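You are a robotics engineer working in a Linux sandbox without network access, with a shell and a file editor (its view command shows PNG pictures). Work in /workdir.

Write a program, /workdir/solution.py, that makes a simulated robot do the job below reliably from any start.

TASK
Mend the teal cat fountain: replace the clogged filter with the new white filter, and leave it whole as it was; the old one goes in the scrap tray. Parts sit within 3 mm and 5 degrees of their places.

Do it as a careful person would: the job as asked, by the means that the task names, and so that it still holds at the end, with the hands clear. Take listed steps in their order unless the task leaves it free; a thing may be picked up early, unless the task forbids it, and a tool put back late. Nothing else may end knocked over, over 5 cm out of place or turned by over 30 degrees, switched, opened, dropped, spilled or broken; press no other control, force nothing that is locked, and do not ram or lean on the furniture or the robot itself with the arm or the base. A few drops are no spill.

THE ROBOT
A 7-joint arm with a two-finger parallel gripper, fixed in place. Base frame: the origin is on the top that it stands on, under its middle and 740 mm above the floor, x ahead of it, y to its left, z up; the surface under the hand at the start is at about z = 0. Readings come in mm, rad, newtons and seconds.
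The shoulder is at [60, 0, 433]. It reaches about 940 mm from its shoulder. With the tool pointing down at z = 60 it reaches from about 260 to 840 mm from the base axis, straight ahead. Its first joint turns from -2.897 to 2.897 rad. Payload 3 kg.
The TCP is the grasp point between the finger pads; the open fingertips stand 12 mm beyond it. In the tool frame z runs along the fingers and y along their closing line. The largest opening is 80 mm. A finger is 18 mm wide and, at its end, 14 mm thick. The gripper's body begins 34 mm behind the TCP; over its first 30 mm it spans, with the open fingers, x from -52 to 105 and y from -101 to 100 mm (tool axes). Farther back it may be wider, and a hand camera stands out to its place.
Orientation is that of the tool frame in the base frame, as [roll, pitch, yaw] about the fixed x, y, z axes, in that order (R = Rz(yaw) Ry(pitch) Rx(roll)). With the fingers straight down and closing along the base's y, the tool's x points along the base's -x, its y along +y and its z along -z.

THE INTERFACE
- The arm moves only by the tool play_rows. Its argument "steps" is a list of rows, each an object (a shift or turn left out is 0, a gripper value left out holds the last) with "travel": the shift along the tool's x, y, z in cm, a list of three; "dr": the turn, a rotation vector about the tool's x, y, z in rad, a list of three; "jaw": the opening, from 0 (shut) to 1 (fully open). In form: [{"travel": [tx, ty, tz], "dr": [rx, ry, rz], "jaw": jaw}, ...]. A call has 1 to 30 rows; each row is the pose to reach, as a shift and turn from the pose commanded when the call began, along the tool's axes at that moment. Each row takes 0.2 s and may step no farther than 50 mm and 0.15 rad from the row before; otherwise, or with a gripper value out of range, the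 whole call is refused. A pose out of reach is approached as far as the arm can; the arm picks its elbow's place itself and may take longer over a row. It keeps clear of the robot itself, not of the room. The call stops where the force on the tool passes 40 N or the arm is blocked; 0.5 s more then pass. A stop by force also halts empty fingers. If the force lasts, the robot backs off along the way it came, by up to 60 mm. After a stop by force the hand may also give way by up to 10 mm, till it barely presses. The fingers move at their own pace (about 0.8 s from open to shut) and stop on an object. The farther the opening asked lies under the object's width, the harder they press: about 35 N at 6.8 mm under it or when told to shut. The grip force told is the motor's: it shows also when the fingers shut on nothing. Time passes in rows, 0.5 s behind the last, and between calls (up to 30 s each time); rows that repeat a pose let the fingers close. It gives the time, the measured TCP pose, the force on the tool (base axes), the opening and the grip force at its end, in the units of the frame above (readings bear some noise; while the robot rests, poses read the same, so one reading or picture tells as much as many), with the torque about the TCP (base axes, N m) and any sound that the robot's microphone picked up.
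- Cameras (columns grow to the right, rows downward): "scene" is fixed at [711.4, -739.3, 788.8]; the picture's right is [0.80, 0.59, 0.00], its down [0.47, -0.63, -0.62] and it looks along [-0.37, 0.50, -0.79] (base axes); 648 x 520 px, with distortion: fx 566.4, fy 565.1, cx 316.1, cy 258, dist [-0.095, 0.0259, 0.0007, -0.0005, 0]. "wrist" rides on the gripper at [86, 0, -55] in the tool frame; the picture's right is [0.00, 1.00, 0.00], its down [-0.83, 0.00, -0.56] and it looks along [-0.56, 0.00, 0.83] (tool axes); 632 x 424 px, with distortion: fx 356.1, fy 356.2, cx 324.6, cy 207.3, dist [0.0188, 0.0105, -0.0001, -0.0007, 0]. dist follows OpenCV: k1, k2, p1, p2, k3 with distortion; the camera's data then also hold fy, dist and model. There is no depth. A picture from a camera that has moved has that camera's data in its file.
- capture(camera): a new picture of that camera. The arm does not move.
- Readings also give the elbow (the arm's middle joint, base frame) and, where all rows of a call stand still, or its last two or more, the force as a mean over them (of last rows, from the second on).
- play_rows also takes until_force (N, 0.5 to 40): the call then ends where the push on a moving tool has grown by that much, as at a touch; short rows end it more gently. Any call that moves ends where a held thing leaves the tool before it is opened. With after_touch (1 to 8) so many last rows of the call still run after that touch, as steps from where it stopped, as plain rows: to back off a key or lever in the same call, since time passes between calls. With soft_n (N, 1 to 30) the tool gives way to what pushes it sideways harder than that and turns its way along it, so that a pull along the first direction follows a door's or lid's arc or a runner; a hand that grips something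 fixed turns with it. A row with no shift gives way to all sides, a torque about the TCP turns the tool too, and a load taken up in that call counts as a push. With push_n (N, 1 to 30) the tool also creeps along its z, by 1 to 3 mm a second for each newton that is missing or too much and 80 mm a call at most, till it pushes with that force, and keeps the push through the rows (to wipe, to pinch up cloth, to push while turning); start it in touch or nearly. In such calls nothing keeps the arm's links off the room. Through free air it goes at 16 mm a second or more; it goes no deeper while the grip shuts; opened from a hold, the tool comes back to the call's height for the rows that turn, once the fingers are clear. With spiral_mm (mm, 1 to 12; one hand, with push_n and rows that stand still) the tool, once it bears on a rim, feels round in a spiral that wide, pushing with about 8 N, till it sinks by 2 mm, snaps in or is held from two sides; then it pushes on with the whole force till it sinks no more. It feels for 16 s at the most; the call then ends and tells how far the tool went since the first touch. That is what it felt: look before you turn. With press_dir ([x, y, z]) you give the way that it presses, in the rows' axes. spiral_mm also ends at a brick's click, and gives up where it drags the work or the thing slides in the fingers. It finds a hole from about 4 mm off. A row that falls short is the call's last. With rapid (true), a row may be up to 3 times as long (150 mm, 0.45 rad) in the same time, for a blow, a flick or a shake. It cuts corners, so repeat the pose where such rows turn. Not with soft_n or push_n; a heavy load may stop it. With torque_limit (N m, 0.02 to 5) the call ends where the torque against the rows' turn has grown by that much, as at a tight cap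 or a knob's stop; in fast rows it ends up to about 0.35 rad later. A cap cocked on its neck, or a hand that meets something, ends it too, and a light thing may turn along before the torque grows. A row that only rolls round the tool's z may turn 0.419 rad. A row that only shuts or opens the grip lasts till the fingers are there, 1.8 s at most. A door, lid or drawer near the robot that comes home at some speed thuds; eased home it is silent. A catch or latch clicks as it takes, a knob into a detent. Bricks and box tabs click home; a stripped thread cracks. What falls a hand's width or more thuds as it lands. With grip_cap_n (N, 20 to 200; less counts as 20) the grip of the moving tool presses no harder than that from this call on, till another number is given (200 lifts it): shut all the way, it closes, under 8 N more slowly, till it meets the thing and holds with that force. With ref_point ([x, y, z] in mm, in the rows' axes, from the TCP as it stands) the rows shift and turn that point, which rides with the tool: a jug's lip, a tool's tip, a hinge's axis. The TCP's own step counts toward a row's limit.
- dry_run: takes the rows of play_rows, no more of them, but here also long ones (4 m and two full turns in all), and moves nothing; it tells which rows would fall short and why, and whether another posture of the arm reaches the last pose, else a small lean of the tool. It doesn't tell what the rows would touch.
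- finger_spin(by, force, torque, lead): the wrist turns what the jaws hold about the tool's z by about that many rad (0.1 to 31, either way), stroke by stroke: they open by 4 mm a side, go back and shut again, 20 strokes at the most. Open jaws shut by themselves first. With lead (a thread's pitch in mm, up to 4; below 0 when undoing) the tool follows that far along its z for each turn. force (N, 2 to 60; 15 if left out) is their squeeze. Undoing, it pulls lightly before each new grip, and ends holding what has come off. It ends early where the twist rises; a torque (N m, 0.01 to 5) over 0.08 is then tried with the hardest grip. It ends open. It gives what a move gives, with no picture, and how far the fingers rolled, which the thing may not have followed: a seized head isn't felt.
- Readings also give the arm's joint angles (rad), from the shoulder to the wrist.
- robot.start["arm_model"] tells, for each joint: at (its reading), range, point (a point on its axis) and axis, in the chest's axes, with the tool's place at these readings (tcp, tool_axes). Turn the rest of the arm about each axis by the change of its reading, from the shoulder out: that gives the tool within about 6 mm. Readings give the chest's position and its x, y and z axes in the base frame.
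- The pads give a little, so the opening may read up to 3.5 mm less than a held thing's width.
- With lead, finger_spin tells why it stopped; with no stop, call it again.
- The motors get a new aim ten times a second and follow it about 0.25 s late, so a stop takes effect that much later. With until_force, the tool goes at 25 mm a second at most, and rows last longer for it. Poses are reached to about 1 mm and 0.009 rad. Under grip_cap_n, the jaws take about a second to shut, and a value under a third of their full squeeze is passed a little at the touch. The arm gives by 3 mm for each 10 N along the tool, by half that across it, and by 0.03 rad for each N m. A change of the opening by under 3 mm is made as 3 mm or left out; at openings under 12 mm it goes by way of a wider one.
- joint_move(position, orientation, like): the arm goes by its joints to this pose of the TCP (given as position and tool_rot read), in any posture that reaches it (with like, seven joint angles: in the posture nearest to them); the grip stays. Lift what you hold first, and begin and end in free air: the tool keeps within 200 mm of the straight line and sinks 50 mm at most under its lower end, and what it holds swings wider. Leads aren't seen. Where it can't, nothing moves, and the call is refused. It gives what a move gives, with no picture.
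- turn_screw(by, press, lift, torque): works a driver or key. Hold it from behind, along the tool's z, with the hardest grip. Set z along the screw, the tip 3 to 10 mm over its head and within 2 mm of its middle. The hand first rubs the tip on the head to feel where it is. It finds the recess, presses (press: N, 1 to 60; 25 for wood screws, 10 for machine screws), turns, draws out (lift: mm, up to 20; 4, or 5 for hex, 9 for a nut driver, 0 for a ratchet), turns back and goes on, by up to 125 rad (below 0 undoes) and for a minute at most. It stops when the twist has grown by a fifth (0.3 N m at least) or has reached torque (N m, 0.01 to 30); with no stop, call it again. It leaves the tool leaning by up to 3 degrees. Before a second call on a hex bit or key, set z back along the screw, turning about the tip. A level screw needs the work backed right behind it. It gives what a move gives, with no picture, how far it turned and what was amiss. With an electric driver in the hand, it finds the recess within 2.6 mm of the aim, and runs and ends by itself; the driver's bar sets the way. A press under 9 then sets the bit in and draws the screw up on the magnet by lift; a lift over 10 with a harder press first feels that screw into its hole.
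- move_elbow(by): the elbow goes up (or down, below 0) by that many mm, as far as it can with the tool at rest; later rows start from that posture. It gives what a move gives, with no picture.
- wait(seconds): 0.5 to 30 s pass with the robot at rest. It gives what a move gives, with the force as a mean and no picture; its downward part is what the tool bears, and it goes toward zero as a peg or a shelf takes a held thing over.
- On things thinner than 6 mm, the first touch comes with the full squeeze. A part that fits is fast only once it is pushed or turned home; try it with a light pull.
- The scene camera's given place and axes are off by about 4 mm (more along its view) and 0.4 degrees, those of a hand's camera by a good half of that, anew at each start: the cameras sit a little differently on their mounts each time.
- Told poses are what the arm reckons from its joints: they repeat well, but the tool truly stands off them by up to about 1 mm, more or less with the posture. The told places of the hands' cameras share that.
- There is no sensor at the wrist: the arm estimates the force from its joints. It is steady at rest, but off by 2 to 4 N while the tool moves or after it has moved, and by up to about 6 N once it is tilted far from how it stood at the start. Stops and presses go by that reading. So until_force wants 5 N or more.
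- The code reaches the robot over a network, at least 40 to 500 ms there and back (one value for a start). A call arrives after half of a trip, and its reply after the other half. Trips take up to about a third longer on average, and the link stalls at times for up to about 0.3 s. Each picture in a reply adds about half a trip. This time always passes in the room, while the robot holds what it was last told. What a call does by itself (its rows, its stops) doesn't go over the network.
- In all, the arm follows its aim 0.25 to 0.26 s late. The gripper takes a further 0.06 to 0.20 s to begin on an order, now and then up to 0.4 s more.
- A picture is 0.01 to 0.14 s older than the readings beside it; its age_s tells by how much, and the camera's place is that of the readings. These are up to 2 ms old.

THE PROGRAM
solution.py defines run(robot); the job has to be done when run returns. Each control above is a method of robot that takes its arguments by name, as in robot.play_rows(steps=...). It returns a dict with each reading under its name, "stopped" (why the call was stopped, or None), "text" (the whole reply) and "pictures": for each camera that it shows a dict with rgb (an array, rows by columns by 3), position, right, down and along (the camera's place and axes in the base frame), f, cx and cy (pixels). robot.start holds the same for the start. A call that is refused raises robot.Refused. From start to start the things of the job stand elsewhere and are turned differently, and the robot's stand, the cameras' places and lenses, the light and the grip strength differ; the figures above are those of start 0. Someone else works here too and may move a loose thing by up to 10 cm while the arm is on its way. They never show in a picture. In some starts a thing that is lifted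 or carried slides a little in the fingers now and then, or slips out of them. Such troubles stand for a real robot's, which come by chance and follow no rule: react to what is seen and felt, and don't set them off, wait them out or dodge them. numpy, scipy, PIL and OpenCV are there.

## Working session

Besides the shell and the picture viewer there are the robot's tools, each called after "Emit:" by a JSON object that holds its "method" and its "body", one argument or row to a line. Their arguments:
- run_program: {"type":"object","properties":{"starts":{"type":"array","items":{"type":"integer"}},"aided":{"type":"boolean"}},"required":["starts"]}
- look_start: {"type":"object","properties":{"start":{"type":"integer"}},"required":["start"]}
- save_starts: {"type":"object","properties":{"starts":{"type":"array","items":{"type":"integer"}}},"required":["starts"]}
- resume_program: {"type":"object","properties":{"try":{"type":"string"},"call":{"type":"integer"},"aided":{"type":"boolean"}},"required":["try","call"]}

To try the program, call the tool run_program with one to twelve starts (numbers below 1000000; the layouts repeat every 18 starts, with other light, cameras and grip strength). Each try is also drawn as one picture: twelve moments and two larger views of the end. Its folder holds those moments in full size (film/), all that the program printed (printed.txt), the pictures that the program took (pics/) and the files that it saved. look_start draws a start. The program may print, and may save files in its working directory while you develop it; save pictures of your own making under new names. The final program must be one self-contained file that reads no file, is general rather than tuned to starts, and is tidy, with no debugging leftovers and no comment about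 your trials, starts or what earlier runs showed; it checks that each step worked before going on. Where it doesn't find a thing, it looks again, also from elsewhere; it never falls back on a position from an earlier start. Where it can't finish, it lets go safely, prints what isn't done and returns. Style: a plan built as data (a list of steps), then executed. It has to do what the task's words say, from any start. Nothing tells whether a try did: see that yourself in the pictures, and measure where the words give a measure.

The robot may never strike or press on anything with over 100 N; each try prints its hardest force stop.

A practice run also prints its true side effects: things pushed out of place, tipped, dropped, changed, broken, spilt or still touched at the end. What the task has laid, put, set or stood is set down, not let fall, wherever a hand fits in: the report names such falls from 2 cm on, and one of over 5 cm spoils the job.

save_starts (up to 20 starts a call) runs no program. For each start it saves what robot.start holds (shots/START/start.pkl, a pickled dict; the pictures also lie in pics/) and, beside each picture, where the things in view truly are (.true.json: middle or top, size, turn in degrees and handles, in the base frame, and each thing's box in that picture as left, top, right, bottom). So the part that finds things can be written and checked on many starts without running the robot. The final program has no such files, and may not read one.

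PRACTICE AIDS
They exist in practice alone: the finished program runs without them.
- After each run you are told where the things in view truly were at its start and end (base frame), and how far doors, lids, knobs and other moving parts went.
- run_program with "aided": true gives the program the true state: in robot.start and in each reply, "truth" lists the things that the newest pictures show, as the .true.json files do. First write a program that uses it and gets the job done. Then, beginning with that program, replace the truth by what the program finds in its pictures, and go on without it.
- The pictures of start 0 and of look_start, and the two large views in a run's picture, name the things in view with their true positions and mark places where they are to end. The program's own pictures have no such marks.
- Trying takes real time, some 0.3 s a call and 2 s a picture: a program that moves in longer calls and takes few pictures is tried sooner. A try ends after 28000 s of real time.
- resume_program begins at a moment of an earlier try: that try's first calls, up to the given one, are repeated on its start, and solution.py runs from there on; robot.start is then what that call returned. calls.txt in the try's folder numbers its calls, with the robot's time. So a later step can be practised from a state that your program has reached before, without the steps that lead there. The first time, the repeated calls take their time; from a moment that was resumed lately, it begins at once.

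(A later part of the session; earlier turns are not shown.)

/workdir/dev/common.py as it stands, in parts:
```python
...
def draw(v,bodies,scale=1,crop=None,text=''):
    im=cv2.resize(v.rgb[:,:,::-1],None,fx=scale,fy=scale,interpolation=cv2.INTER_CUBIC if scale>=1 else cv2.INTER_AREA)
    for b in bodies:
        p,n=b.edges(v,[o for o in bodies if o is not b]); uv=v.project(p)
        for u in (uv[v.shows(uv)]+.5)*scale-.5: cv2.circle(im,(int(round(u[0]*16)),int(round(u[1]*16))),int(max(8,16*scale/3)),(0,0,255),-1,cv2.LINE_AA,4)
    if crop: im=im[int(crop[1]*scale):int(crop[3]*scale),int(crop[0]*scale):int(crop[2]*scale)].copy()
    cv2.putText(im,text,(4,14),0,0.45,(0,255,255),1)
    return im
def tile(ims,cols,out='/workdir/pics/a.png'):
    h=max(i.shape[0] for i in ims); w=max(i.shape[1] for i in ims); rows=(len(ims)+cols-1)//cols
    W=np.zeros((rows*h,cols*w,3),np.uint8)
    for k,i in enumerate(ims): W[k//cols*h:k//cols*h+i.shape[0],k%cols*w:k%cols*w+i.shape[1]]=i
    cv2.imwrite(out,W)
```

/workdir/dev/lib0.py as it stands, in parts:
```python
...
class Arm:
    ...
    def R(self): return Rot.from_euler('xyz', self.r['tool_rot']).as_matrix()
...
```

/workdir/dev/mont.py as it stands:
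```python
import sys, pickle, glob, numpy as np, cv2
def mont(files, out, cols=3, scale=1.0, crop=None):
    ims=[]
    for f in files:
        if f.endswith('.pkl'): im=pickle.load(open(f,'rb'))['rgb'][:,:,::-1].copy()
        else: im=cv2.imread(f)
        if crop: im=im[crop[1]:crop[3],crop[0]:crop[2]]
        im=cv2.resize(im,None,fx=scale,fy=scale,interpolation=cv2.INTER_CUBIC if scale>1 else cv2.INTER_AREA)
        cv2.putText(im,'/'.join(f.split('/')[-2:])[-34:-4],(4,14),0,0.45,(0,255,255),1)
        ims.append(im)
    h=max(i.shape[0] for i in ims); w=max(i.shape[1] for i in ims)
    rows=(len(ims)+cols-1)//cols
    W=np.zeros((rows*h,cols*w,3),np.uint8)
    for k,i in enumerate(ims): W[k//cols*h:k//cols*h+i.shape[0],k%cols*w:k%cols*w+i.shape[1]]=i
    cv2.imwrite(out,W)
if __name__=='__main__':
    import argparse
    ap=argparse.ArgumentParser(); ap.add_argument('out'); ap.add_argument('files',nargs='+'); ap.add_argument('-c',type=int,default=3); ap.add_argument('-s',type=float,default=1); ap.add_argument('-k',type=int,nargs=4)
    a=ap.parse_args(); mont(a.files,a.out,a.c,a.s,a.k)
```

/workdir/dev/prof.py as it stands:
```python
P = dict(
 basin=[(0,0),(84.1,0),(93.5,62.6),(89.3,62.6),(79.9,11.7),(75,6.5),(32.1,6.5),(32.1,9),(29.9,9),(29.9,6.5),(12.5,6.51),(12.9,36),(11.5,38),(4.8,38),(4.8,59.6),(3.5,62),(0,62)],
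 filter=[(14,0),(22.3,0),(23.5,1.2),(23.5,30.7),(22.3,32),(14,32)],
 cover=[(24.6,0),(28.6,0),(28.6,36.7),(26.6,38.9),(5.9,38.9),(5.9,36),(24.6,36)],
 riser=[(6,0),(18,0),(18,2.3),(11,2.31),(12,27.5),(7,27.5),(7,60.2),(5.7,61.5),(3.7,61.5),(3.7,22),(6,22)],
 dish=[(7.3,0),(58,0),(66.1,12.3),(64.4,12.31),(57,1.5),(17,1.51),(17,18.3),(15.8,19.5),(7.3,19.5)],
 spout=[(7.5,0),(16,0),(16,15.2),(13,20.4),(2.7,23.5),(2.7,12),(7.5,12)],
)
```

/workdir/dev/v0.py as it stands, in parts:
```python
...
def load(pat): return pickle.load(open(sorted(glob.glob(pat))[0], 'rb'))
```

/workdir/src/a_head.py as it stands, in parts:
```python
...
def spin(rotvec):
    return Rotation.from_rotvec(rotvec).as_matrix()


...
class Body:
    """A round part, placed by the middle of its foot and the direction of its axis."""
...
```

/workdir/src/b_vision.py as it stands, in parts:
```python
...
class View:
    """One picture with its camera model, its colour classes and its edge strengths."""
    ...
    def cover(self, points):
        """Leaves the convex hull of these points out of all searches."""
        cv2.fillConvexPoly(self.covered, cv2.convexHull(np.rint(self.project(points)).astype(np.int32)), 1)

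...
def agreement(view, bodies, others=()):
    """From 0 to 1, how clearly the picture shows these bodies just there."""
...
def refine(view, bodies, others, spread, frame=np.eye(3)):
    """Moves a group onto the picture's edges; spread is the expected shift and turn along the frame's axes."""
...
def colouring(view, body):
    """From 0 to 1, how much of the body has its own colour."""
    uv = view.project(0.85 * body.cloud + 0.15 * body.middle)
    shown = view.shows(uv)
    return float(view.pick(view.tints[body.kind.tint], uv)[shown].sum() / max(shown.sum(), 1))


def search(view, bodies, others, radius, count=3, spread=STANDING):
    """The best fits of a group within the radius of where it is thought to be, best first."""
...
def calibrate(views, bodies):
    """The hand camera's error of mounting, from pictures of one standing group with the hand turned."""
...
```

View /workdir/start0/pics/000_scene.png

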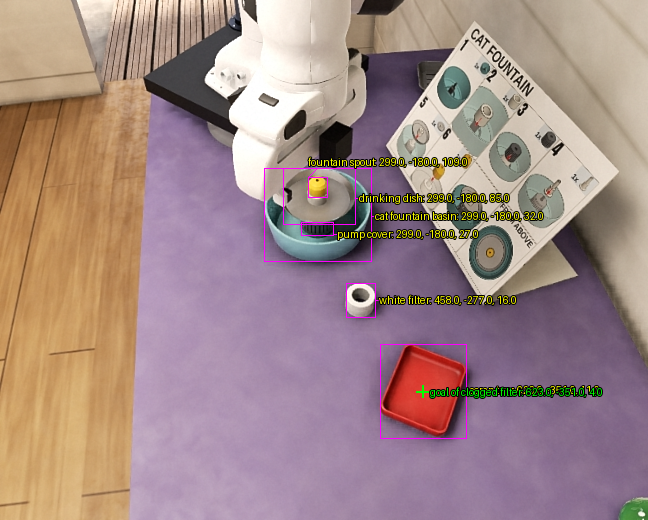

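```bash
cd /workdir && ls runs/008_start5 | head -130 | tr '\n' ' '; echo; tail -30 runs/008_start5/printed.txt | cut -c1-260; cat dev/ds8.py; cat shots/0/pics/000_scene.true.json | head -c 2500
```

```text
000_stack_spout_a.pkl 001_stack_spout_b.pkl 002_stack_spout_c.pkl 003_stack_spout_d.pkl 004_stack_spout_e.pkl 005_held_spout.pkl 006_lift_spout.pkl 007_air_spout.pkl 008_parked_spout_a.pkl 009_parked_spout_b.pkl 010_parked_spout_c.pkl 011_parked_spout_d.pkl 012_parked_spout_e.pkl 013_stack_dish_a.pkl 014_stack_dish_b.pkl 015_stack_dish_c.pkl 016_stack_dish_d.pkl 017_stack_dish_e.pkl 018_held_dish.pkl 019_lift_dish.pkl 020_air_dish.pkl 021_parked_dish_a.pkl 022_parked_dish_b.pkl 023_parked_dish_c.pkl 024_parked_dish_d.pkl 025_parked_dish_e.pkl 026_stack_riser_a.pkl 027_stack_riser_b.pkl 028_stack_riser_c.pkl 029_stack_riser_d.pkl 030_stack_riser_e.pkl 031_held_riser.pkl 032_lift_riser.pkl 033_air_riser.pkl 034_parked_riser_a.pkl 035_parked_riser_b.pkl 036_parked_riser_c.pkl 037_parked_riser_d.pkl 038_parked_riser_e.pkl 039_stack_cover_a.pkl 040_stack_cover_b.pkl 041_stack_cover_c.pkl 042_stack_cover_d.pkl 043_stack_cover_e.pkl 044_held_cover.pkl 045_lift_cover.pkl 046_air_cover.pkl 047_parked_cover_a.pkl 048_parked_cover_b.pkl 049_parked_cover_c.pkl 050_parked_cover_d.pkl 051_parked_cover_e.pkl 052_stack_clog_a.pkl 053_stack_clog_b.pkl 054_stack_clog_c.pkl 055_stack_clog_d.pkl 056_stack_clog_e.pkl 057_held_clog.pkl 058_lift_clog.pkl 059_air_clog.pkl 060_parked_clog_a.pkl 061_parked_clog_b.pkl 062_parked_clog_c.pkl 063_parked_clog_d.pkl 064_parked_clog_e.pkl 065_stack_empty_a.pkl 066_stack_empty_b.pkl 067_stack_empty_c.pkl 068_stack_empty_d.pkl 069_stack_empty_e.pkl 070_parked_white_a.pkl 071_parked_white_b.pkl 072_parked_white_c.pkl 073_parked_white_d.pkl 074_parked_white_e.pkl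 075_air2_white.pkl 076_hover_white.pkl 077_seat_white.pkl 078_done_white.pkl 079_air2_cover.pkl 080_hover_cover.pkl 081_seat_cover.pkl 082_done_cover.pkl 083_air2_riser.pkl 084_hover_riser.pkl 085_seat_riser.pkl 086_done_riser.pkl 087_air2_dish.pkl 088_hover_dish.pkl 089_seat_dish.pkl 090_done_dish.pkl 091_air2_spout.pkl 092_hover_spout.pkl 093_seat_spout.pkl 094_done_spout.pkl calls.txt film film.png pics printed.txt solution.py 
grip 0 t 318.8 p [720.8, -129.1, 40.8] rot [-3.14, -0.002, -3.14] F [-2.2, 0.8, -0.2] T [-0.11, -0.2, 0.09] w 13.2 g 39.0 stop None []
 ->[ 720. -130.  160.] t 320.4 p [720.8, -129.6, 159.7] rot [-3.142, -0.002, -3.141] F [-1.5, 0.0, -0.3] T [0.06, -0.01, 0.03] w 13.2 g 38.8 stop None []
 ->[423. 129. 160.] t 323.7 p [423.0, 129.1, 160.7] rot [-3.142, -0.002, -3.14] F [-2.7, 0.3, -1.2] T [0.08, -0.25, 0.18] w 13.2 g 38.9 stop None []
 ->[423. 129. 111.] t 324.9 p [422.9, 128.8, 112.0] rot [-3.142, -0.002, -3.14] F [-2.7, 0.9, -1.1] T [-0.07, -0.38, 0.25] w 13.2 g 39.3 stop None []
 ->[423. 129.  84.] t 327.1 p [423.1, 128.7, 87.3] rot [-3.142, 0.0, -3.14] F [-1.4, 1.1, -2.3] T [-0.19, -0.13, 0.19] w 13.2 g 39.3 stop stopped in row 8: the force on the tool changed by as much as was asked; the commanded pose now lies on the row's line, as
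grip 80 t 329.0 p [423.3, 128.8, 88.3] rot [-3.142, 0.0, -3.14] F [-1.8, 1.0, -0.2] T [-0.02, -0.16, 0.2] w 80.1 g 0.1 stop None []
 ->[423. 129. 133.] t 330.2 p [423.0, 128.7, 133.8] rot [-3.142, 0.0, -3.14] F [-1.0, 0.3, -0.9] T [0.11, -0.11, 0.03] w 80.1 g 0.1 stop None []
     {'name': 'riser pipe', 'centre': [423.0, 129.0, 78.0], 'size': [35.0, 35.0, 62.0], 'yaw': -4.0, 'tilt': 0, 'foot_top_z': [47.0, 109.0]}
 ->[423.  128.7 160. ] t 331.3 p [423.0, 128.0, 160.7] rot [3.14, 0.002, -3.14] F [-0.9, 0.0, -1.5] T [-0.01, -0.04, 0.09] w 80.1 g 0.0 stop None []
 ->[ 590. -130.  160.] t 333.9 p [589.9, -130.1, 159.7] rot [-3.141, 0.0, -3.14] F [-0.3, 3.2, -0.1] T [-0.33, 0.19, 0.09] w 80.1 g 0.0 stop None []
 ->[ 590. -130.   18.] t 336.3 p [590.0, -130.2, 17.8] rot [-3.141, 0.0, -3.14] F [-2.3, -0.4, 0.3] T [0.06, -0.35, 0.16] w 80.1 g 0.1 stop None []
grip 0 t 338.0 p [590.0, -130.2, 17.8] rot [-3.141, 0.0, -3.14] F [-1.8, -0.3, 0.5] T [0.06, -0.21, 0.15] w 32.7 g 38.9 stop None []
 ->[ 590. -130.  160.] t 339.8 p [589.9, -129.6, 160.6] rot [-3.141, 0.0, -3.14] F [-1.2, 1.1, 0.1] T [-0.02, -0.11, 0.05] w 32.7 g 39.2 stop None []
 ->[423. 129. 160.] t 342.5 p [423.1, 128.7, 160.7] rot [-3.141, 0.0, -3.142] F [-1.0, -0.6, -2.0] T [0.11, -0.06, 0.15] w 32.7 g 39.3 stop None []
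 ->[423. 129. 132.] t 343.5 p [423.1, 128.7, 131.7] rot [-3.141, 0.0, -3.14] F [-0.6, 1.0, 0.6] T [-0.03, 0.01, 0.09] w 32.7 g 38.9 stop None []
 ->[423. 129.  89.] t 346.6 p [423.3, 128.8, 92.3] rot [-3.141, 0.002, -3.14] F [-0.4, -0.2, 0.0] T [0.13, 0.07, 0.13] w 32.7 g 39.2 stop stopped in row 12: the force on the tool changed by as much as was asked; the commanded pose now lies on the row's line, a
grip 80 t 348.3 p [423.3, 128.8, 92.3] rot [-3.141, 0.002, -3.14] F [-0.3, -0.3, -0.4] T [0.13, 0.05, 0.12] w 79.8 g 0.0 stop None []
 ->[423. 129. 138.] t 349.5 p [423.2, 128.5, 138.0] rot [-3.141, 0.002, -3.14] F [-1.3, 1.3, 0.5] T [-0.14, -0.05, 0.04] w 79.8 g 0.2 stop None []
     {'name': 'drinking dish', 'centre': [423.0, 129.0, 85.0], 'size': [129.0, 129.0, 20.0], 'yaw': -2.0, 'tilt': 0, 'foot_top_z': [75.0, 95.0]}
 ->[423.2 128.5 160. ] t 350.6 p [423.7, 128.3, 159.5] rot [-3.141, 0.002, -3.14] F [-1.6, 2.6, -0.7] T [-0.28, -0.09, 0.05] w 79.8 g 0.0 stop None []
 ->[ 470. -190.  160.] t 353.3 p [470.0, -190.3, 159.7] rot [3.14, 0.0, -3.14] F [-2.1, 0.1, -0.4] T [-0.1, -0.18, 0.01] w 79.8 g 0.1 stop None []
 ->[ 470. -190.   14.] t 355.7 p [470.7, -190.1, 14.1] rot [-3.141, 0.002, -3.14] F [-3.4, 0.6, 1.6] T [0.02, -0.4, 0.17] w 79.8 g 0.1 stop None []
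grip 0 t 357.5 p [470.7, -190.1, 14.1] rot [-3.141, 0.002, -3.14] F [-3.5, 0.6, 1.5] T [0.03, -0.41, 0.16] w 30.9 g 38.5 stop None []
 ->[ 470. -190.  160.] t 359.2 p [470.0, -190.7, 159.9] rot [-3.141, 0.0, -3.142] F [-1.8, -0.4, -0.5] T [0.09, -0.16, 0.05] w 30.9 g 39.2 stop None []
 ->[423. 129. 160.] t 362.1 p [422.5, 129.4, 160.4] rot [3.14, 0.002, -3.14] F [-0.6, 0.0, 0.5] T [-0.02, -0.21, 0.15] w 30.9 g 39.0 stop None []
 ->[423. 129. 128.] t 363.1 p [423.0, 129.5, 127.9] rot [-3.141, 0.002, -3.14] F [-2.8, -0.5, -1.2] T [0.16, -0.32, 0.16] w 30.9 g 39.5 stop None []
 ->[423. 129. 107.] t 364.7 p [422.8, 129.2, 120.2] rot [-3.141, 0.002, -3.14] F [-1.1, 0.9, 0.1] T [-0.03, -0.12, 0.2] w 30.9 g 39.2 stop stopped in row 4: the force on the tool changed by as much as was asked; the commanded pose now lies on the row's line, a
grip 80 t 366.6 p [422.7, 129.2, 120.1] rot [-3.141, 0.002, -3.14] F [-1.1, 1.0, -0.6] T [-0.01, -0.13, 0.18] w 80.1 g 0.1 stop None []
 ->[423. 129. 156.] t 367.8 p [422.7, 128.3, 155.6] rot [-3.141, 0.002, -3.142] F [-2.1, 0.7, -0.7] T [0.04, -0.11, 0.04] w 80.1 g 0.2 stop None []
     {'name': 'fountain spout', 'centre': [423.0, 129.0, 110.0], 'size': [32.0, 32.0, 24.0], 'yaw': -3.0, 'tilt': 0, 'foot_top_z': [98.0, 122.0]}
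import sys; sys.path.insert(0,'dev')
from vis import *
import pickle, glob
FOOT=dict(basin=0,filter=7,cover=7,riser=47,dish=75,spout=97)
ORDER=['basin','filter','cover','riser','dish','spout']
def fingers(view, tcp, R, w):
    view.mask[:]=0
    for s in (-1,1):
        h=w/2
        for box in ([(x,s*(h+y),z) for x in (-9.5,9.5) for y,z in ((-0.5,9.5),(16,9.5),(-0.5,-9),(20,-9))],
                    [(x,s*(h+y),z) for x in (-11,11) for y,z in ((6,-7),(20,-7),(15,-40),(44,-40))]):
            uv=view.project(tcp+np.array(box)@R.T)
            cv2.fillConvexPoly(view.mask,cv2.convexHull(uv.astype(np.int32)),1)
def dataset():
    out=[]
    for f in sorted(glob.glob('runs/008_start5/*.pkl')):
        d=pickle.load(open(f,'rb')); n=d['name'].split('_')
        if n[0] in ('stack','held'):
            top={'clog':'filter','empty':'basin'}.get(n[1],n[1])
            objs=[(p,'st_'+p,(423,129,FOOT[p])) for p in ORDER[:ORDER.index(top)+1]]
        elif n[0]=='parked':
            xy=dict(spout=(470,-190,0),dish=(590,-130,0),riser=(720,-130,0),cover=(450,-90,0),clog=(776,119,4),white=(631,78,0))[n[1]]
            objs=[({'clog':'filter','white':'filter'}.get(n[1],n[1]),'pk_'+n[1],xy)]
        else: continue
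        v=View(d); v.d=d; v.name=d['name']; fingers(v,d['tcp'],d['R'],d['width']); out.append((v,objs))
    return out
def draw(v,bodies,scale=3,crop=None):
    im=cv2.resize(v.rgb[:,:,::-1],None,fx=scale,fy=scale,interpolation=cv2.INTER_CUBIC)
    m=cv2.resize(v.mask,None,fx=scale,fy=scale,interpolation=cv2.INTER_NEAREST)
    cv2.drawContours(im,cv2.findContours(m,cv2.RETR_LIST,cv2.CHAIN_APPROX_NONE)[0],-1,(0,255,0),1)
    for b in bodies:
        p,n=b.edges(v,[o for o in bodies if o is not b])
        for u in (v.project(p)+.5)*scale-.5: cv2.circle(im,(int(round(u[0]*16)),int(round(u[1]*16))),int(16*scale/3),(0,0,255),-1,cv2.LINE_AA,4)
    if crop: im=im[int(crop[1]*scale):int(crop[3]*scale),int(crop[0]*scale):int(crop[2]*scale)]
    return im
def tile(ims,cols,out):
    h=max(i.shape[0] for i in ims); w=max(i.shape[1] for i in ims); rows=(len(ims)+cols-1)//cols
    W=np.zeros((rows*h,cols*w,3),np.uint8)
    for k,i in enumerate(ims): W[k//cols*h:k//cols*h+i.shape[0],k%cols*w:k%cols*w+i.shape[1]]=i
    cv2.imwrite(out,W)
if __name__=='__main__':
    from prof import P
    D={v.name:(v,o) for v,o in dataset()}
    ims=[draw(D[n][0],[Body(P[p],f) for p,_,f in D[n][1]],1.5) for n in ('stack_spout_a','stack_riser_d','stack_empty_d','stack_empty_a')]
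    tile(ims,2,'pics/a.png')
{"time_s": 0.0, "things": [{"name": "cat fountain basin", "centre": [299.0, -180.0, 32.0], "size": [184.0, 184.0, 63.0], "yaw": -76.0, "tilt": 0, "foot_top_z": [0.0, 63.0], "box": [264, 168, 371, 261]}, {"name": "white filter", "centre": [458.0, -277.0, 16.0], "size": [45.0, 45.0, 32.0], "yaw": -38.0, "tilt": 0, "foot_top_z": [0.0, 32.0], "box": [346, 283, 375, 317]}, {"name": "drinking dish", "centre": [299.0, -180.0, 85.0], "size": [129.0, 129.0, 20.0], "yaw": -76.0, "tilt": 0, "foot_top_z": [75.0, 95.0], "box": [283, 168, 355, 224]}, {"name": "pump cover", "centre": [299.0, -180.0, 27.0], "size": [56.0, 56.0, 39.0], "yaw": -76.0, "tilt": 0, "foot_top_z": [7.0, 46.0], "box": [301, 222, 333, 235]}, {"name": "fountain spout", "centre": [299.0, -180.0, 109.0], "size": [32.0, 32.0, 24.0], "yaw": -76.0, "tilt": 0, "foot_top_z": [97.0, 121.0], "box": [308, 177, 327, 197]}, {"name": "scrap", "top": [623.0, -351.0, 4.0], "size": [114.0, 94.0], "yaw": 102.0}, {"name": "scrap tray", "centre": [623.0, -351.0, 11.0], "size": [120.0, 100.0, 22.0], "yaw": 102.0, "tilt": 0, "foot_top_z": [0.0, 22.0], "box": [380, 344, 466, 438]}]}
```

```bash
cd /workdir && python dev/mont.py pics/a.png runs/008_start5/0{76,80,84,88,92,00,13,26,39,52,65,70}_*.pkl -c 3 -s 0.8 && sed -n 1,12p runs/008_start5/calls.txt | cut -c1-200
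```

```text
1 1.8 s play_rows
2 2.9 s play_rows
3 3.9 s play_rows
4 4.0 s capture
5 6.4 s play_rows
6 6.5 s capture
7 10.3 s play_rows
8 10.4 s capture
9 12.8 s play_rows
10 13.9 s play_rows
11 14.0 s capture
12 15.4 s play_rows
```

View /workdir/pics/a.png

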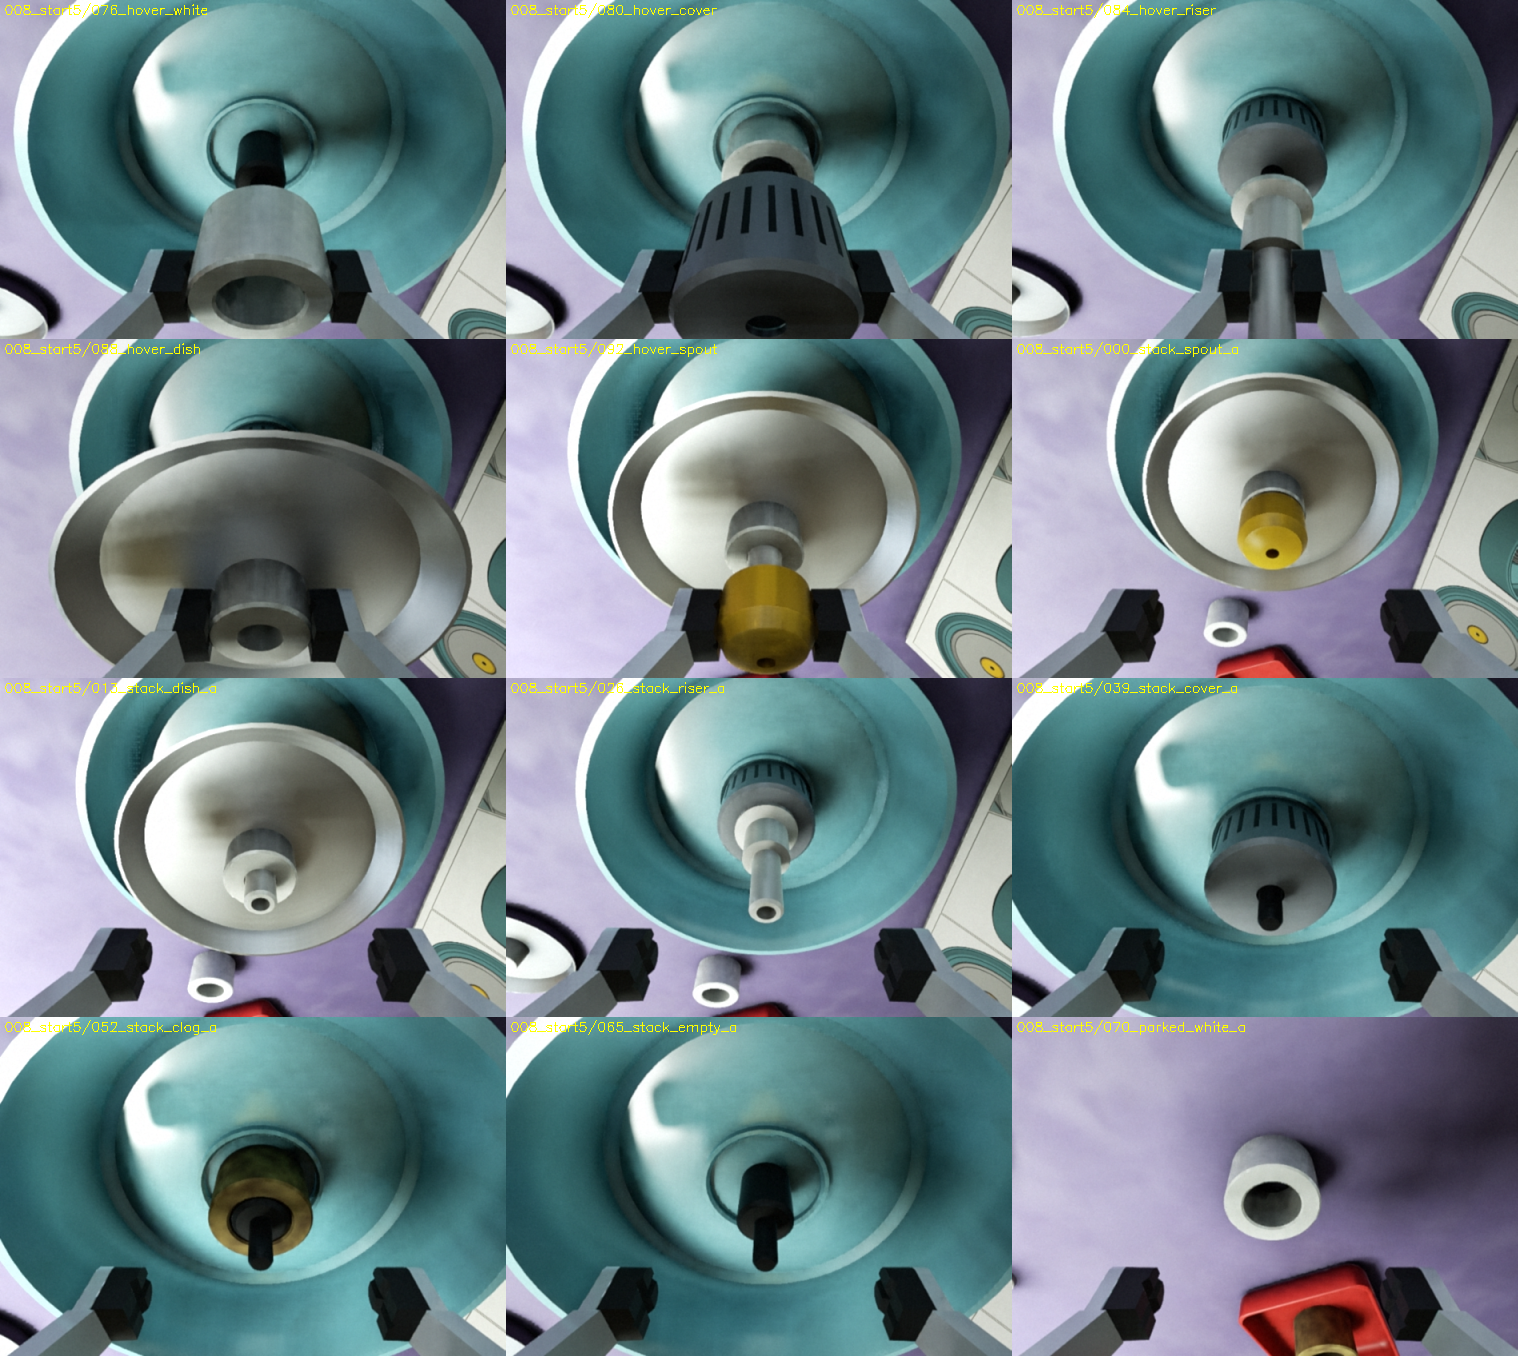

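```bash
cd /workdir && cat > dev/t2.py <<'E'
from common import *
def fingers(v,tcp,R,w):
    for s in (-1,1):
        h=w/2
        for box in ([(x,s*(h+y),z) for x in (-9.5,9.5) for y,z in ((-0.5,9.5),(16,9.5),(-0.5,-9),(20,-9))],
                    [(x,s*(h+y),z) for x in (-11,11) for y,z in ((6,-7),(20,-7),(15,-40),(44,-40))]):
            v.cover(tcp+np.array(box)@R.T)
D={}
for f in sorted(glob.glob('runs/008_start5/*.pkl')):
    d=pickle.load(open(f,'rb')); D[d['name']]=d
def V(n,m=np.zeros(6)):
    d=D[n]; v=View(d,m); fingers(v,d['tcp'],d['R'],d['width']); v.d=d; return v
ORDER=['basin','pump cover','riser pipe','dish','spout']
def stack(top,xy=(423,129),filt=None):
    names=ORDER[:top]+([filt] if filt else [])
    return [Body(n,[*xy,KINDS[n].seat]) for n in names]
if __name__=='__main__':
    rng=np.random.default_rng(0)
    true=np.array([0.07,-1.09,0.47,*np.radians([-0.07,-0.06,-0.09])])
    for k in range(8):
        err=np.r_[rng.normal(0,1.6,3),rng.normal(0,0.003,3)]*(k>0)
        vs=[]
        for n in ('stack_spout_a','stack_spout_b','stack_spout_c'):
            d=dict(D[n]); A=np.array([d['right'],d['down'],d['along']]).T
            d['position']=np.array(d['position'])-A@err[:3]; A=A@spin(-err[3:]); d['right'],d['down'],d['along']=A.T
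            v=View(d); fingers(v,d['tcp'],d['R'],d['width']); vs.append(v)
        t=time.time()
        F=search(vs[0],stack(5,(440,100)),[],130,spread=(5,5,3,1e-4,1e-4,1e-4)); t1=time.time()-t
        g=stack(5,F[0].bodies[0].foot[:2])
        m,b=calibrate(vs,g)
        e=m-err-true
        print(np.round([f.score for f in F],2),F[0].bodies[0].foot,'err',err[:3],'resid',e[:3],np.degrees(e[3:]),b[0].foot,[round(agreement(v,b),2) for v in vs],'%.1f %.1f'%(t1,time.time()-t))
E
python dev/t2.py
```

```text
[0.75 0.13 0.12] [423.61 129.13   0.75] err [ 0. -0.  0.] resid [0.24 0.13 0.08] [-0.01 -0.06  0.05] [423.25 129.12   0.  ] [0.75, 0.8, 0.74] 1.6 2.0
[0.72 0.15 0.12] [422.49 127.36  -1.37] err [ 2.09  1.52 -1.13] resid [0.1  0.14 0.08] [-0.01 -0.   -0.02] [423.25 129.12   0.  ] [0.75, 0.8, 0.74] 1.5 1.9
[0.73 0.13 0.12] [424.73 133.14  -0.89] err [-3.72 -0.35 -1.99] resid [0.33 0.14 0.08] [-0.01 -0.08  0.08] [423.25 129.13   0.  ] [0.75, 0.8, 0.74] 1.6 2.0
[0.74 0.15 0.11] [422.88 128.8    0.01] err [ 0.66  1.67 -0.21] resid [0.06 0.13 0.08] [-0.01  0.01 -0.05] [423.25 129.12   0.  ] [0.75, 0.8, 0.74] 1.5 1.9
[0.73 0.16 0.11] [423.79 127.91  -0.56] err [ 1.45  0.15 -1.19] resid [0.1  0.14 0.08] [-0.01 -0.   -0.02] [423.25 129.12   0.  ] [0.75, 0.8, 0.74] 1.5 2.0
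[0.75 0.12 0.12] [424.24 130.62   0.87] err [-1.62 -0.33 -0.25] resid [0.24 0.13 0.08] [-0.01 -0.05  0.05] [423.25 129.12   0.  ] [0.75, 0.8, 0.74] 1.6 2.0
[0.74 0.17 0.12] [423.66 130.77   2.3 ] err [-1.05 -0.21  1.25] resid [-0.23  0.11  0.07] [-0.01  0.12 -0.21] [423.25 129.12   0.  ] [0.75, 0.8, 0.74] 1.6 2.0
[0.72 0.17 0.13] [422.19 126.11   0.34] err [2.15 1.25 0.42] resid [0.01 0.15 0.07] [-0.01  0.03 -0.08] [423.25 129.12   0.  ] [0.75, 0.8, 0.74] 1.6 2.0
```

```bash
cd /workdir && cat > dev/t3.py <<'E'
from t2 import *
m=np.array([0.3,-0.96,0.55,*np.radians([-0.08,-0.12,-0.04])])
full={'spout':'spout','dish':'dish','riser':'riser pipe','cover':'pump cover','clog':'clogged filter','white':'white filter'}
park=dict(spout=(470,-190,0),dish=(590,-130,0),riser=(720,-130,0),cover=(450,-90,0),clog=(776,119,4),white=(631,78,0))
print('parked')
for k,p in park.items():
    for s in 'ad':
        v=V(f'parked_{k}_{s}',m); t=time.time()
        F=search(v,[Body(full[k],np.array(p)+[5,-4,0])],[],15)
        G=refine(v,F[0].bodies,[],(3,3,3,.05,.05,.05))
        print(k,s,[round(f.score,2) for f in F],F[0].bodies[0].foot-p,'free',G.bodies[0].foot-p,G.bodies[0].axis,round(G.score,2),'col',round(colouring(v,F[0].bodies[0]),2),'%.2f'%(time.time()-t))
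print('stack')
for k,top,filt in (('spout',5,None),('dish',4,None),('riser',3,None),('cover',2,None),('clog',1,'clogged filter'),('empty',1,None)):
    for s in 'ad':
        v=V(f'stack_{k}_{s}',m); g=stack(top,(425,127),filt); t=time.time()
        F=search(v,g,[],10,1); g=F[0].bodies
        G=refine(v,g[-1:],g[:-1],STANDING); H=refine(v,g[-1:],g[:-1],(3,3,3,.05,.05,.05)); B=refine(v,g[:1],g[1:],STANDING)
        print(k,s,round(F[0].score,2),g[0].foot[:2],'basin',B.bodies[0].foot[:2],'top',G.bodies[0].foot,round(G.score,2),'free',H.bodies[0].foot,H.bodies[0].axis,round(H.score,2),'%.2f'%(time.time()-t))
print('held')
zg=dict(spout=111,dish=93,riser=88,cover=36,clog=35,white=35)
for pre in ('held','lift','air','air2','hover','seat'):
  for k in park:
    if f'{pre}_{k}' not in D: continue
    v=V(f'{pre}_{k}',m); d=v.d; R=d['R']; name=full[k]; h=zg[k]-KINDS[name].seat
    b=Body(name,d['tcp']+R[:,2]*h,-R[:,2]); t=time.time()
    out=[]
    for sp in ((3,.5,.3,.01,.01,.01),(3,.5,3,.01,.1,.01)):
        G=refine(v,[b],[],sp,R); c=G.bodies[0]
        out.append('%s %s %.2f'%((c.foot-b.foot)@R,np.degrees(c.axis@R)[:2],G.score))
    print(pre,k,' | '.join(out),'%.2f'%(time.time()-t))
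E
cd dev && cd .. && PYTHONPATH=$PYTHONPATH:dev python dev/t3.py
```

```text
parked
spout a [0.83, 0.83, 0.83] [ 0.66  0.65 -0.05] free [ 0.56  0.76 -0.13] [ 0.01 -0.01  1.  ] 0.84 col 0.93 0.15
spout d [0.81, 0.81, 0.81] [0.5  0.36 0.08] free [0.18 0.43 0.44] [-0. -0.  1.] 0.81 col 0.61 0.11
dish a [0.79, 0.79, 0.79] [0.5  0.47 0.43] free [0.49 0.48 0.45] [0. 0. 1.] 0.79 col 0.99 0.16
dish d [0.75, 0.75, 0.75] [0.25 0.38 0.34] free [0.26 0.39 0.34] [-0.  0.  1.] 0.75 col 1.0 0.15
riser a [0.71, 0.71, 0.71] [1.08 0.06 0.1 ] free [1.   0.04 0.37] [-0.  0.  1.] 0.71 col 1.0 0.13
riser d [0.64, 0.64, 0.64] [ 0.93 -0.33  0.14] free [ 0.4  -0.34  0.7 ] [-0.  0.  1.] 0.65 col 1.0 0.12
cover a [0.67, 0.67, 0.27] [ 0.08  0.67 -0.1 ] free [ 0.28  0.67 -0.19] [-0. -0.  1.] 0.67 col 0.86 0.12
cover d [0.73, 0.73, 0.73] [-0.05  0.68  0.03] free [ 0.48  0.58 -0.1 ] [-0.01  0.    1.  ] 0.75 col 0.8 0.12
clog a [0.63, 0.63, 0.63] [ 1.38 -0.01  0.51] free [ 1.32 -0.04  0.75] [-0.01  0.    1.  ] 0.65 col 0.93 0.12
clog d [0.58, 0.58, 0.37] [ 1.28 -0.25  0.39] free [ 0.95 -0.3   1.11] [-0.01  0.    1.  ] 0.62 col 0.99 0.11
white a [0.67, 0.67, 0.67] [ 0.06 -0.32  0.56] free [-0.09 -0.24  0.86] [-0.01 -0.    1.  ] 0.68 col 1.0 0.12
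white d [0.58, 0.58, 0.58] [ 0.15 -0.42  0.43] free [-0.68 -0.38  1.29] [ 0. -0.  1.] 0.6 col 1.0 0.12
stack
spout a 0.75 [423.3  129.05] basin [423.32 129.08] top [423.44 129.08  96.54] 0.69 free [423.18 129.25  96.47] [ 0.01 -0.01  1.  ] 0.7 0.20
spout d 0.72 [423.21 129.02] basin [423.28 129.06] top [423.12 128.93  96.82] 0.71 free [423.32 128.89  96.81] [-0.01  0.    1.  ] 0.71 0.20
dish a 0.74 [423.32 128.92] basin [423.34 128.98] top [423.33 128.89  74.72] 0.76 free [423.33 128.89  74.73] [0. 0. 1.] 0.76 0.21
dish d 0.69 [423.17 128.85] basin [423.27 128.9 ] top [423.06 128.8   74.59] 0.72 free [423.09 128.8   74.57] [-0. -0.  1.] 0.73 0.22
riser a 0.61 [423.39 129.15] basin [423.41 129.18] top [423.46 129.12  46.77] 0.66 free [423.64 129.11  46.71] [-0.  0.  1.] 0.67 0.19
riser d 0.65 [423.17 128.84] basin [423.18 128.88] top [422.94 128.76  46.87] 0.67 free [422.93 128.74  47.  ] [-0.  0.  1.] 0.66 0.18
cover a 0.57 [423.39 129.03] basin [423.37 129.05] top [423.44 129.     7.13] 0.67 free [423.47 128.81   7.11] [-0.    0.01  1.  ] 0.67 0.19
cover d 0.58 [423.02 129.06] basin [423.02 129.08] top [422.79 129.01   7.59] 0.73 free [422.84 129.03   7.64] [-0. -0.  1.] 0.73 0.17
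clog a 0.53 [423.2  129.03] basin [423.22 129.02] top [423.11 129.04   7.13] 0.59 free [423.03 129.14   7.18] [ 0. -0.  1.] 0.6 0.18
clog d 0.55 [423.27 128.97] basin [423.27 128.98] top [423.   128.96   7.22] 0.61 free [422.89 128.87   7.37] [-0.  0.  1.] 0.62 0.16
empty a 0.52 [423.32 129.  ] basin [423.31 129.  ] top [423.31 129.     0.26] 0.52 free [423.31 129.     0.26] [0. 0. 1.] 0.52 0.20
empty d 0.58 [423.35 128.92] basin [423.35 128.92] top [423.35 128.92   0.08] 0.58 free [423.41 128.9    0.08] [-0.  0.  1.] 0.58 0.19
held
held spout [ 0.98  0.04 -0.25] [-1.13  0.14] 0.65 | [ 1.31  0.05 -0.39] [-1.41  0.14] 0.67 0.02
held dish [-0.64  0.2  -0.43] [-0.16  0.08] 0.68 | [-0.64  0.2  -0.44] [-0.16  0.08] 0.68 0.04
held riser [ 0.1   0.13 -0.03] [-0.26 -0.04] 0.63 | [ 0.12  0.13 -0.02] [-0.33 -0.04] 0.64 0.03
held cover [-0.46  0.01 -0.04] [-0.    0.18] 0.50 | [-0.42  0.02 -0.06] [-0.01  0.17] 0.50 0.03
held clog [ 0.26  0.03 -0.4 ] [0.16 0.22] 0.41 | [ 0.32  0.03 -0.45] [0.17 0.21] 0.41 0.03
lift spout [ 0.37  0.22 -0.06] [-1.1  -0.08] 0.61 | [ 0.55  0.23 -0.13] [-1.35 -0.08] 0.61 0.02
lift dish [-0.46  0.12 -0.4 ] [-0.15  0.06] 0.75 | [-0.45  0.13 -0.41] [-0.15  0.06] 0.75 0.04
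lift riser [-0.15 -0.07 -0.16] [-0.18  0.  ] 0.58 | [ 0.   -0.05 -0.37] [-0.11 -0.  ] 0.59 0.03
lift cover [-0.4   0.51 -0.14] [ 0.29 -0.12] 0.71 | [-0.38  0.51 -0.2 ] [ 0.35 -0.12] 0.71 0.03
lift clog [-0.76  0.16  0.78] [-0.83  0.11] 0.52 | [-0.84  0.16  0.88] [-0.9   0.12] 0.52 0.03
air spout [ 0.15  0.09 -0.02] [-0.83 -0.07] 0.65 | [ 0.29  0.08 -0.07] [-1.03  0.  ] 0.66 0.02
air dish [-0.77  0.63 -0.29] [-0.16  0.09] 0.77 | [-0.76  0.63 -0.3 ] [-0.17  0.09] 0.77 0.04
air riser [-0.37  0.67 -0.08] [-0.51  0.04] 0.54 | [-0.29  0.67 -0.11] [-0.67  0.04] 0.54 0.03
air cover [-0.88  0.39 -0.08] [ 0.47 -0.16] 0.76 | [-0.87  0.39 -0.14] [ 0.53 -0.16] 0.76 0.03
air clog [-0.39  0.05  0.66] [-0.48  0.37] 0.52 | [-0.45  0.05  0.75] [-0.58  0.36] 0.53 0.03
air2 spout [ 0.45  0.71 -0.26] [-0.68 -0.16] 0.65 | [ 0.73  0.71 -0.4 ] [-0.96 -0.13] 0.66 0.02
air2 dish [-0.24  0.15 -0.49] [-0.05  0.02] 0.78 | [-0.24  0.15 -0.49] [-0.06  0.02] 0.78 0.04
air2 riser [-0.35  0.17 -0.3 ] [-0.38  0.1 ] 0.54 | [-0.02  0.18 -0.7 ] [-0.38  0.06] 0.56 0.03
air2 cover [-0.28  0.2  -0.5 ] [ 0.33 -0.11] 0.76 | [-0.17  0.2  -0.79] [ 0.56 -0.11] 0.77 0.03
air2 white [ 0.35  0.2  -0.45] [0.12 0.13] 0.47 | [ 0.41  0.2  -0.5 ] [0.13 0.12] 0.47 0.03
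hover spout [ 0.77  0.18 -0.39] [-0.97 -0.2 ] 0.62 | [ 1.05  0.17 -0.5 ] [-1.29 -0.12] 0.63 0.02
hover dish [ 0.11  0.12 -0.81] [-0.02  0.02] 0.76 | [ 0.12  0.12 -0.82] [-0.02  0.01] 0.76 0.05
hover riser [ 0.18  0.01 -0.27] [-0.25  0.11] 0.54 | [ 0.6   0.04 -0.72] [-0.15  0.1 ] 0.56 0.03
hover cover [-0.4   0.23 -0.31] [ 0.22 -0.17] 0.69 | [-0.32  0.21 -0.49] [ 0.35 -0.17] 0.70 0.03
hover white [-0.16  0.38 -0.44] [0.2  0.02] 0.48 | [-0.1   0.38 -0.5 ] [0.21 0.02] 0.48 0.03
seat spout [ 0.81  0.02 -0.41] [-0.93 -0.22] 0.62 | [ 1.26  0.02 -0.6 ] [-1.31 -0.2 ] 0.63 0.02
seat dish [-0.12 -0.14 -0.71] [-0.34 -0.01] 0.68 | [-0.12 -0.14 -0.72] [-0.34 -0.01] 0.68 0.04
seat riser [ 0.11  0.16 -0.41] [-0.55  0.04] 0.64 | [ 0.45  0.18 -0.87] [-0.35 -0.01] 0.65 0.03
seat cover [-0.11 -0.14 -0.54] [-0.28  0.11] 0.48 | [ 0.16 -0.13 -0.82] [-0.21  0.1 ] 0.49 0.03
seat white [ 0.38  0.14 -0.5 ] [0.19 0.18] 0.40 | [ 0.45  0.14 -0.56] [0.2  0.19] 0.40 0.03
```

```bash
cd /workdir && cat > dev/t4.py <<'E'
from t2 import *
m=np.array([0.3,-0.96,0.55,*np.radians([-0.08,-0.12,-0.04])])
ims=[]
for n in ('hover_spout','air_spout','held_spout'):
    v=V(n,m); d=v.d; R=d['R']; b=Body('spout',d['tcp']+R[:,2]*14,-R[:,2])
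    G=refine(v,[b],[],(3,.5,.3,.01,.01,.01),R)
    ims.append(draw(v,G.bodies,4,(245,255,405,424),n))
for n in ('hover_spout','air_spout','held_spout'):
    ims.append(draw(V(n,m),[],4,(245,255,405,424),n))
tile(ims,3)
E
PYTHONPATH=$PYTHONPATH:dev python dev/t4.py; cat dev/ba.py | head -60
```

```text
from ds8 import *
from prof import P
import pprint
np.set_printoptions(precision=2,suppress=True,linewidth=200)
D=dataset(); P={k:np.array(v,float) for k,v in P.items()}; P0={k:v.copy() for k,v in P.items()}
feet={}
for v,o in D:
    for p,k,f in o: feet[k]=np.array(f,float)
feet0={k:v.copy() for k,v in feet.items()}
ix={}; n=6
for k in feet: ix[k]=n; n+=3
for k in P: ix[k]=n; n+=2*len(P[k])
for i in range(len(D)): ix[i]=n; n+=3
mount=np.array([0.05,-1.08,.56,-.001,-.001,-.0015]); shake=np.zeros((len(D),3))
for it,sig in enumerate([2,1.5,1.2,1,1,.8,.8,.8,.7,.7,.7,.7,.7]):
    H=np.zeros((n,n)); g=np.zeros(n); tot=0; cnt=0
    for vi,(v,o) in enumerate(D):
        v.remount(mount); v.origin=v.origin+shake[vi]
        bodies=[Body(P[p],feet[k]) for p,k,_ in o]
        for b,(p,k,_) in zip(bodies,o):
            pts,nr=b.edges(v,[x for x in bodies if x is not b])
            if len(pts)<5: continue
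            idx,share,radial,rnd=b.dbg
            uv=v.project(pts); off,w,_=match(v,uv,nr,sig)
            G=np.stack([((v.project(pts+0.01*e)-uv)*nr).sum(1)/0.01 for e in np.eye(3)],1)
            J=np.zeros((len(pts),n)); J[:,ix[k]:ix[k]+3]=G; J[:,ix[vi]:ix[vi]+3]=-G
            J[:,:3]=-G@v.told_axes; J[:,3:6]=-np.cross(pts-v.origin,G)@v.axes
            m=len(P[p]); a=np.arange(len(pts)); gr=(G*radial).sum(1)
            for ii,ww in ((idx,1-share),((idx+1)%m,share)):
                J[a,ix[p]+2*ii]+=gr*ww; J[a,ix[p]+2*ii+1]+=G[:,2]*ww
            w=w/(1+(off/0.7/sig)**2)
            H+=J.T@(J*w[:,None]); g+=J.T@(w*off); tot+=(w*off**2).sum(); cnt+=w.sum()
    def prior(i,cur,s):
        H[i,i]+=1/s**2; g[i]-=cur/s**2
    for i in range(6): prior(i,mount[i],3 if i<3 else .005)
    for k in feet:
        for j in range(3): prior(ix[k]+j,feet[k][j]-feet0[k][j],2 if j<2 else 0.05)
    for k in P:
        for j in range(2*len(P[k])): prior(ix[k]+j,(P[k]-P0[k]).ravel()[j],0.3 if P0[k].ravel()[j]!=0 else 0.001)
        m=len(P[k])
        for j in range(m):
            for c in (0,1):
                if P0[k][j,c]==P0[k][(j+1)%m,c]:
                    a,b=ix[k]+2*j+c,ix[k]+2*((j+1)%m)+c; dd=P[k][j,c]-P[k][(j+1)%m,c]; W=1e4
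                    H[a,a]+=W;H[b,b]+=W;H[a,b]-=W;H[b,a]-=W;g[a]-=W*dd;g[b]+=W*dd
    for vi in range(len(D)):
        for j in range(3): prior(ix[vi]+j,shake[vi,j],0.05)
    x=np.linalg.solve(H,g); mount+=x[:6]
    for k in feet: feet[k]+=x[ix[k]:ix[k]+3]
    for k in P:
        P[k]+=x[ix[k]:ix[k]+2*len(P[k])].reshape(-1,2); P[k][P0[k]==0]=0
        m=len(P[k])
        for j in range(m):
            for c in (0,1):
                if P0[k][j,c]==P0[k][(j+1)%m,c]: P[k][(j+1)%m,c]=P[k][j,c]
    for vi in range(len(D)): shake[vi]+=x[ix[vi]:ix[vi]+3]
    if it%3==0: print(sig,np.sqrt(tot/cnt),cnt,mount[:3],np.degrees(mount[3:]))
for k in feet: print(k,feet[k])
for k in P: print(k,[tuple(x) for x in np.round(P[k],1).tolist()])
print(shake.std(0))
```

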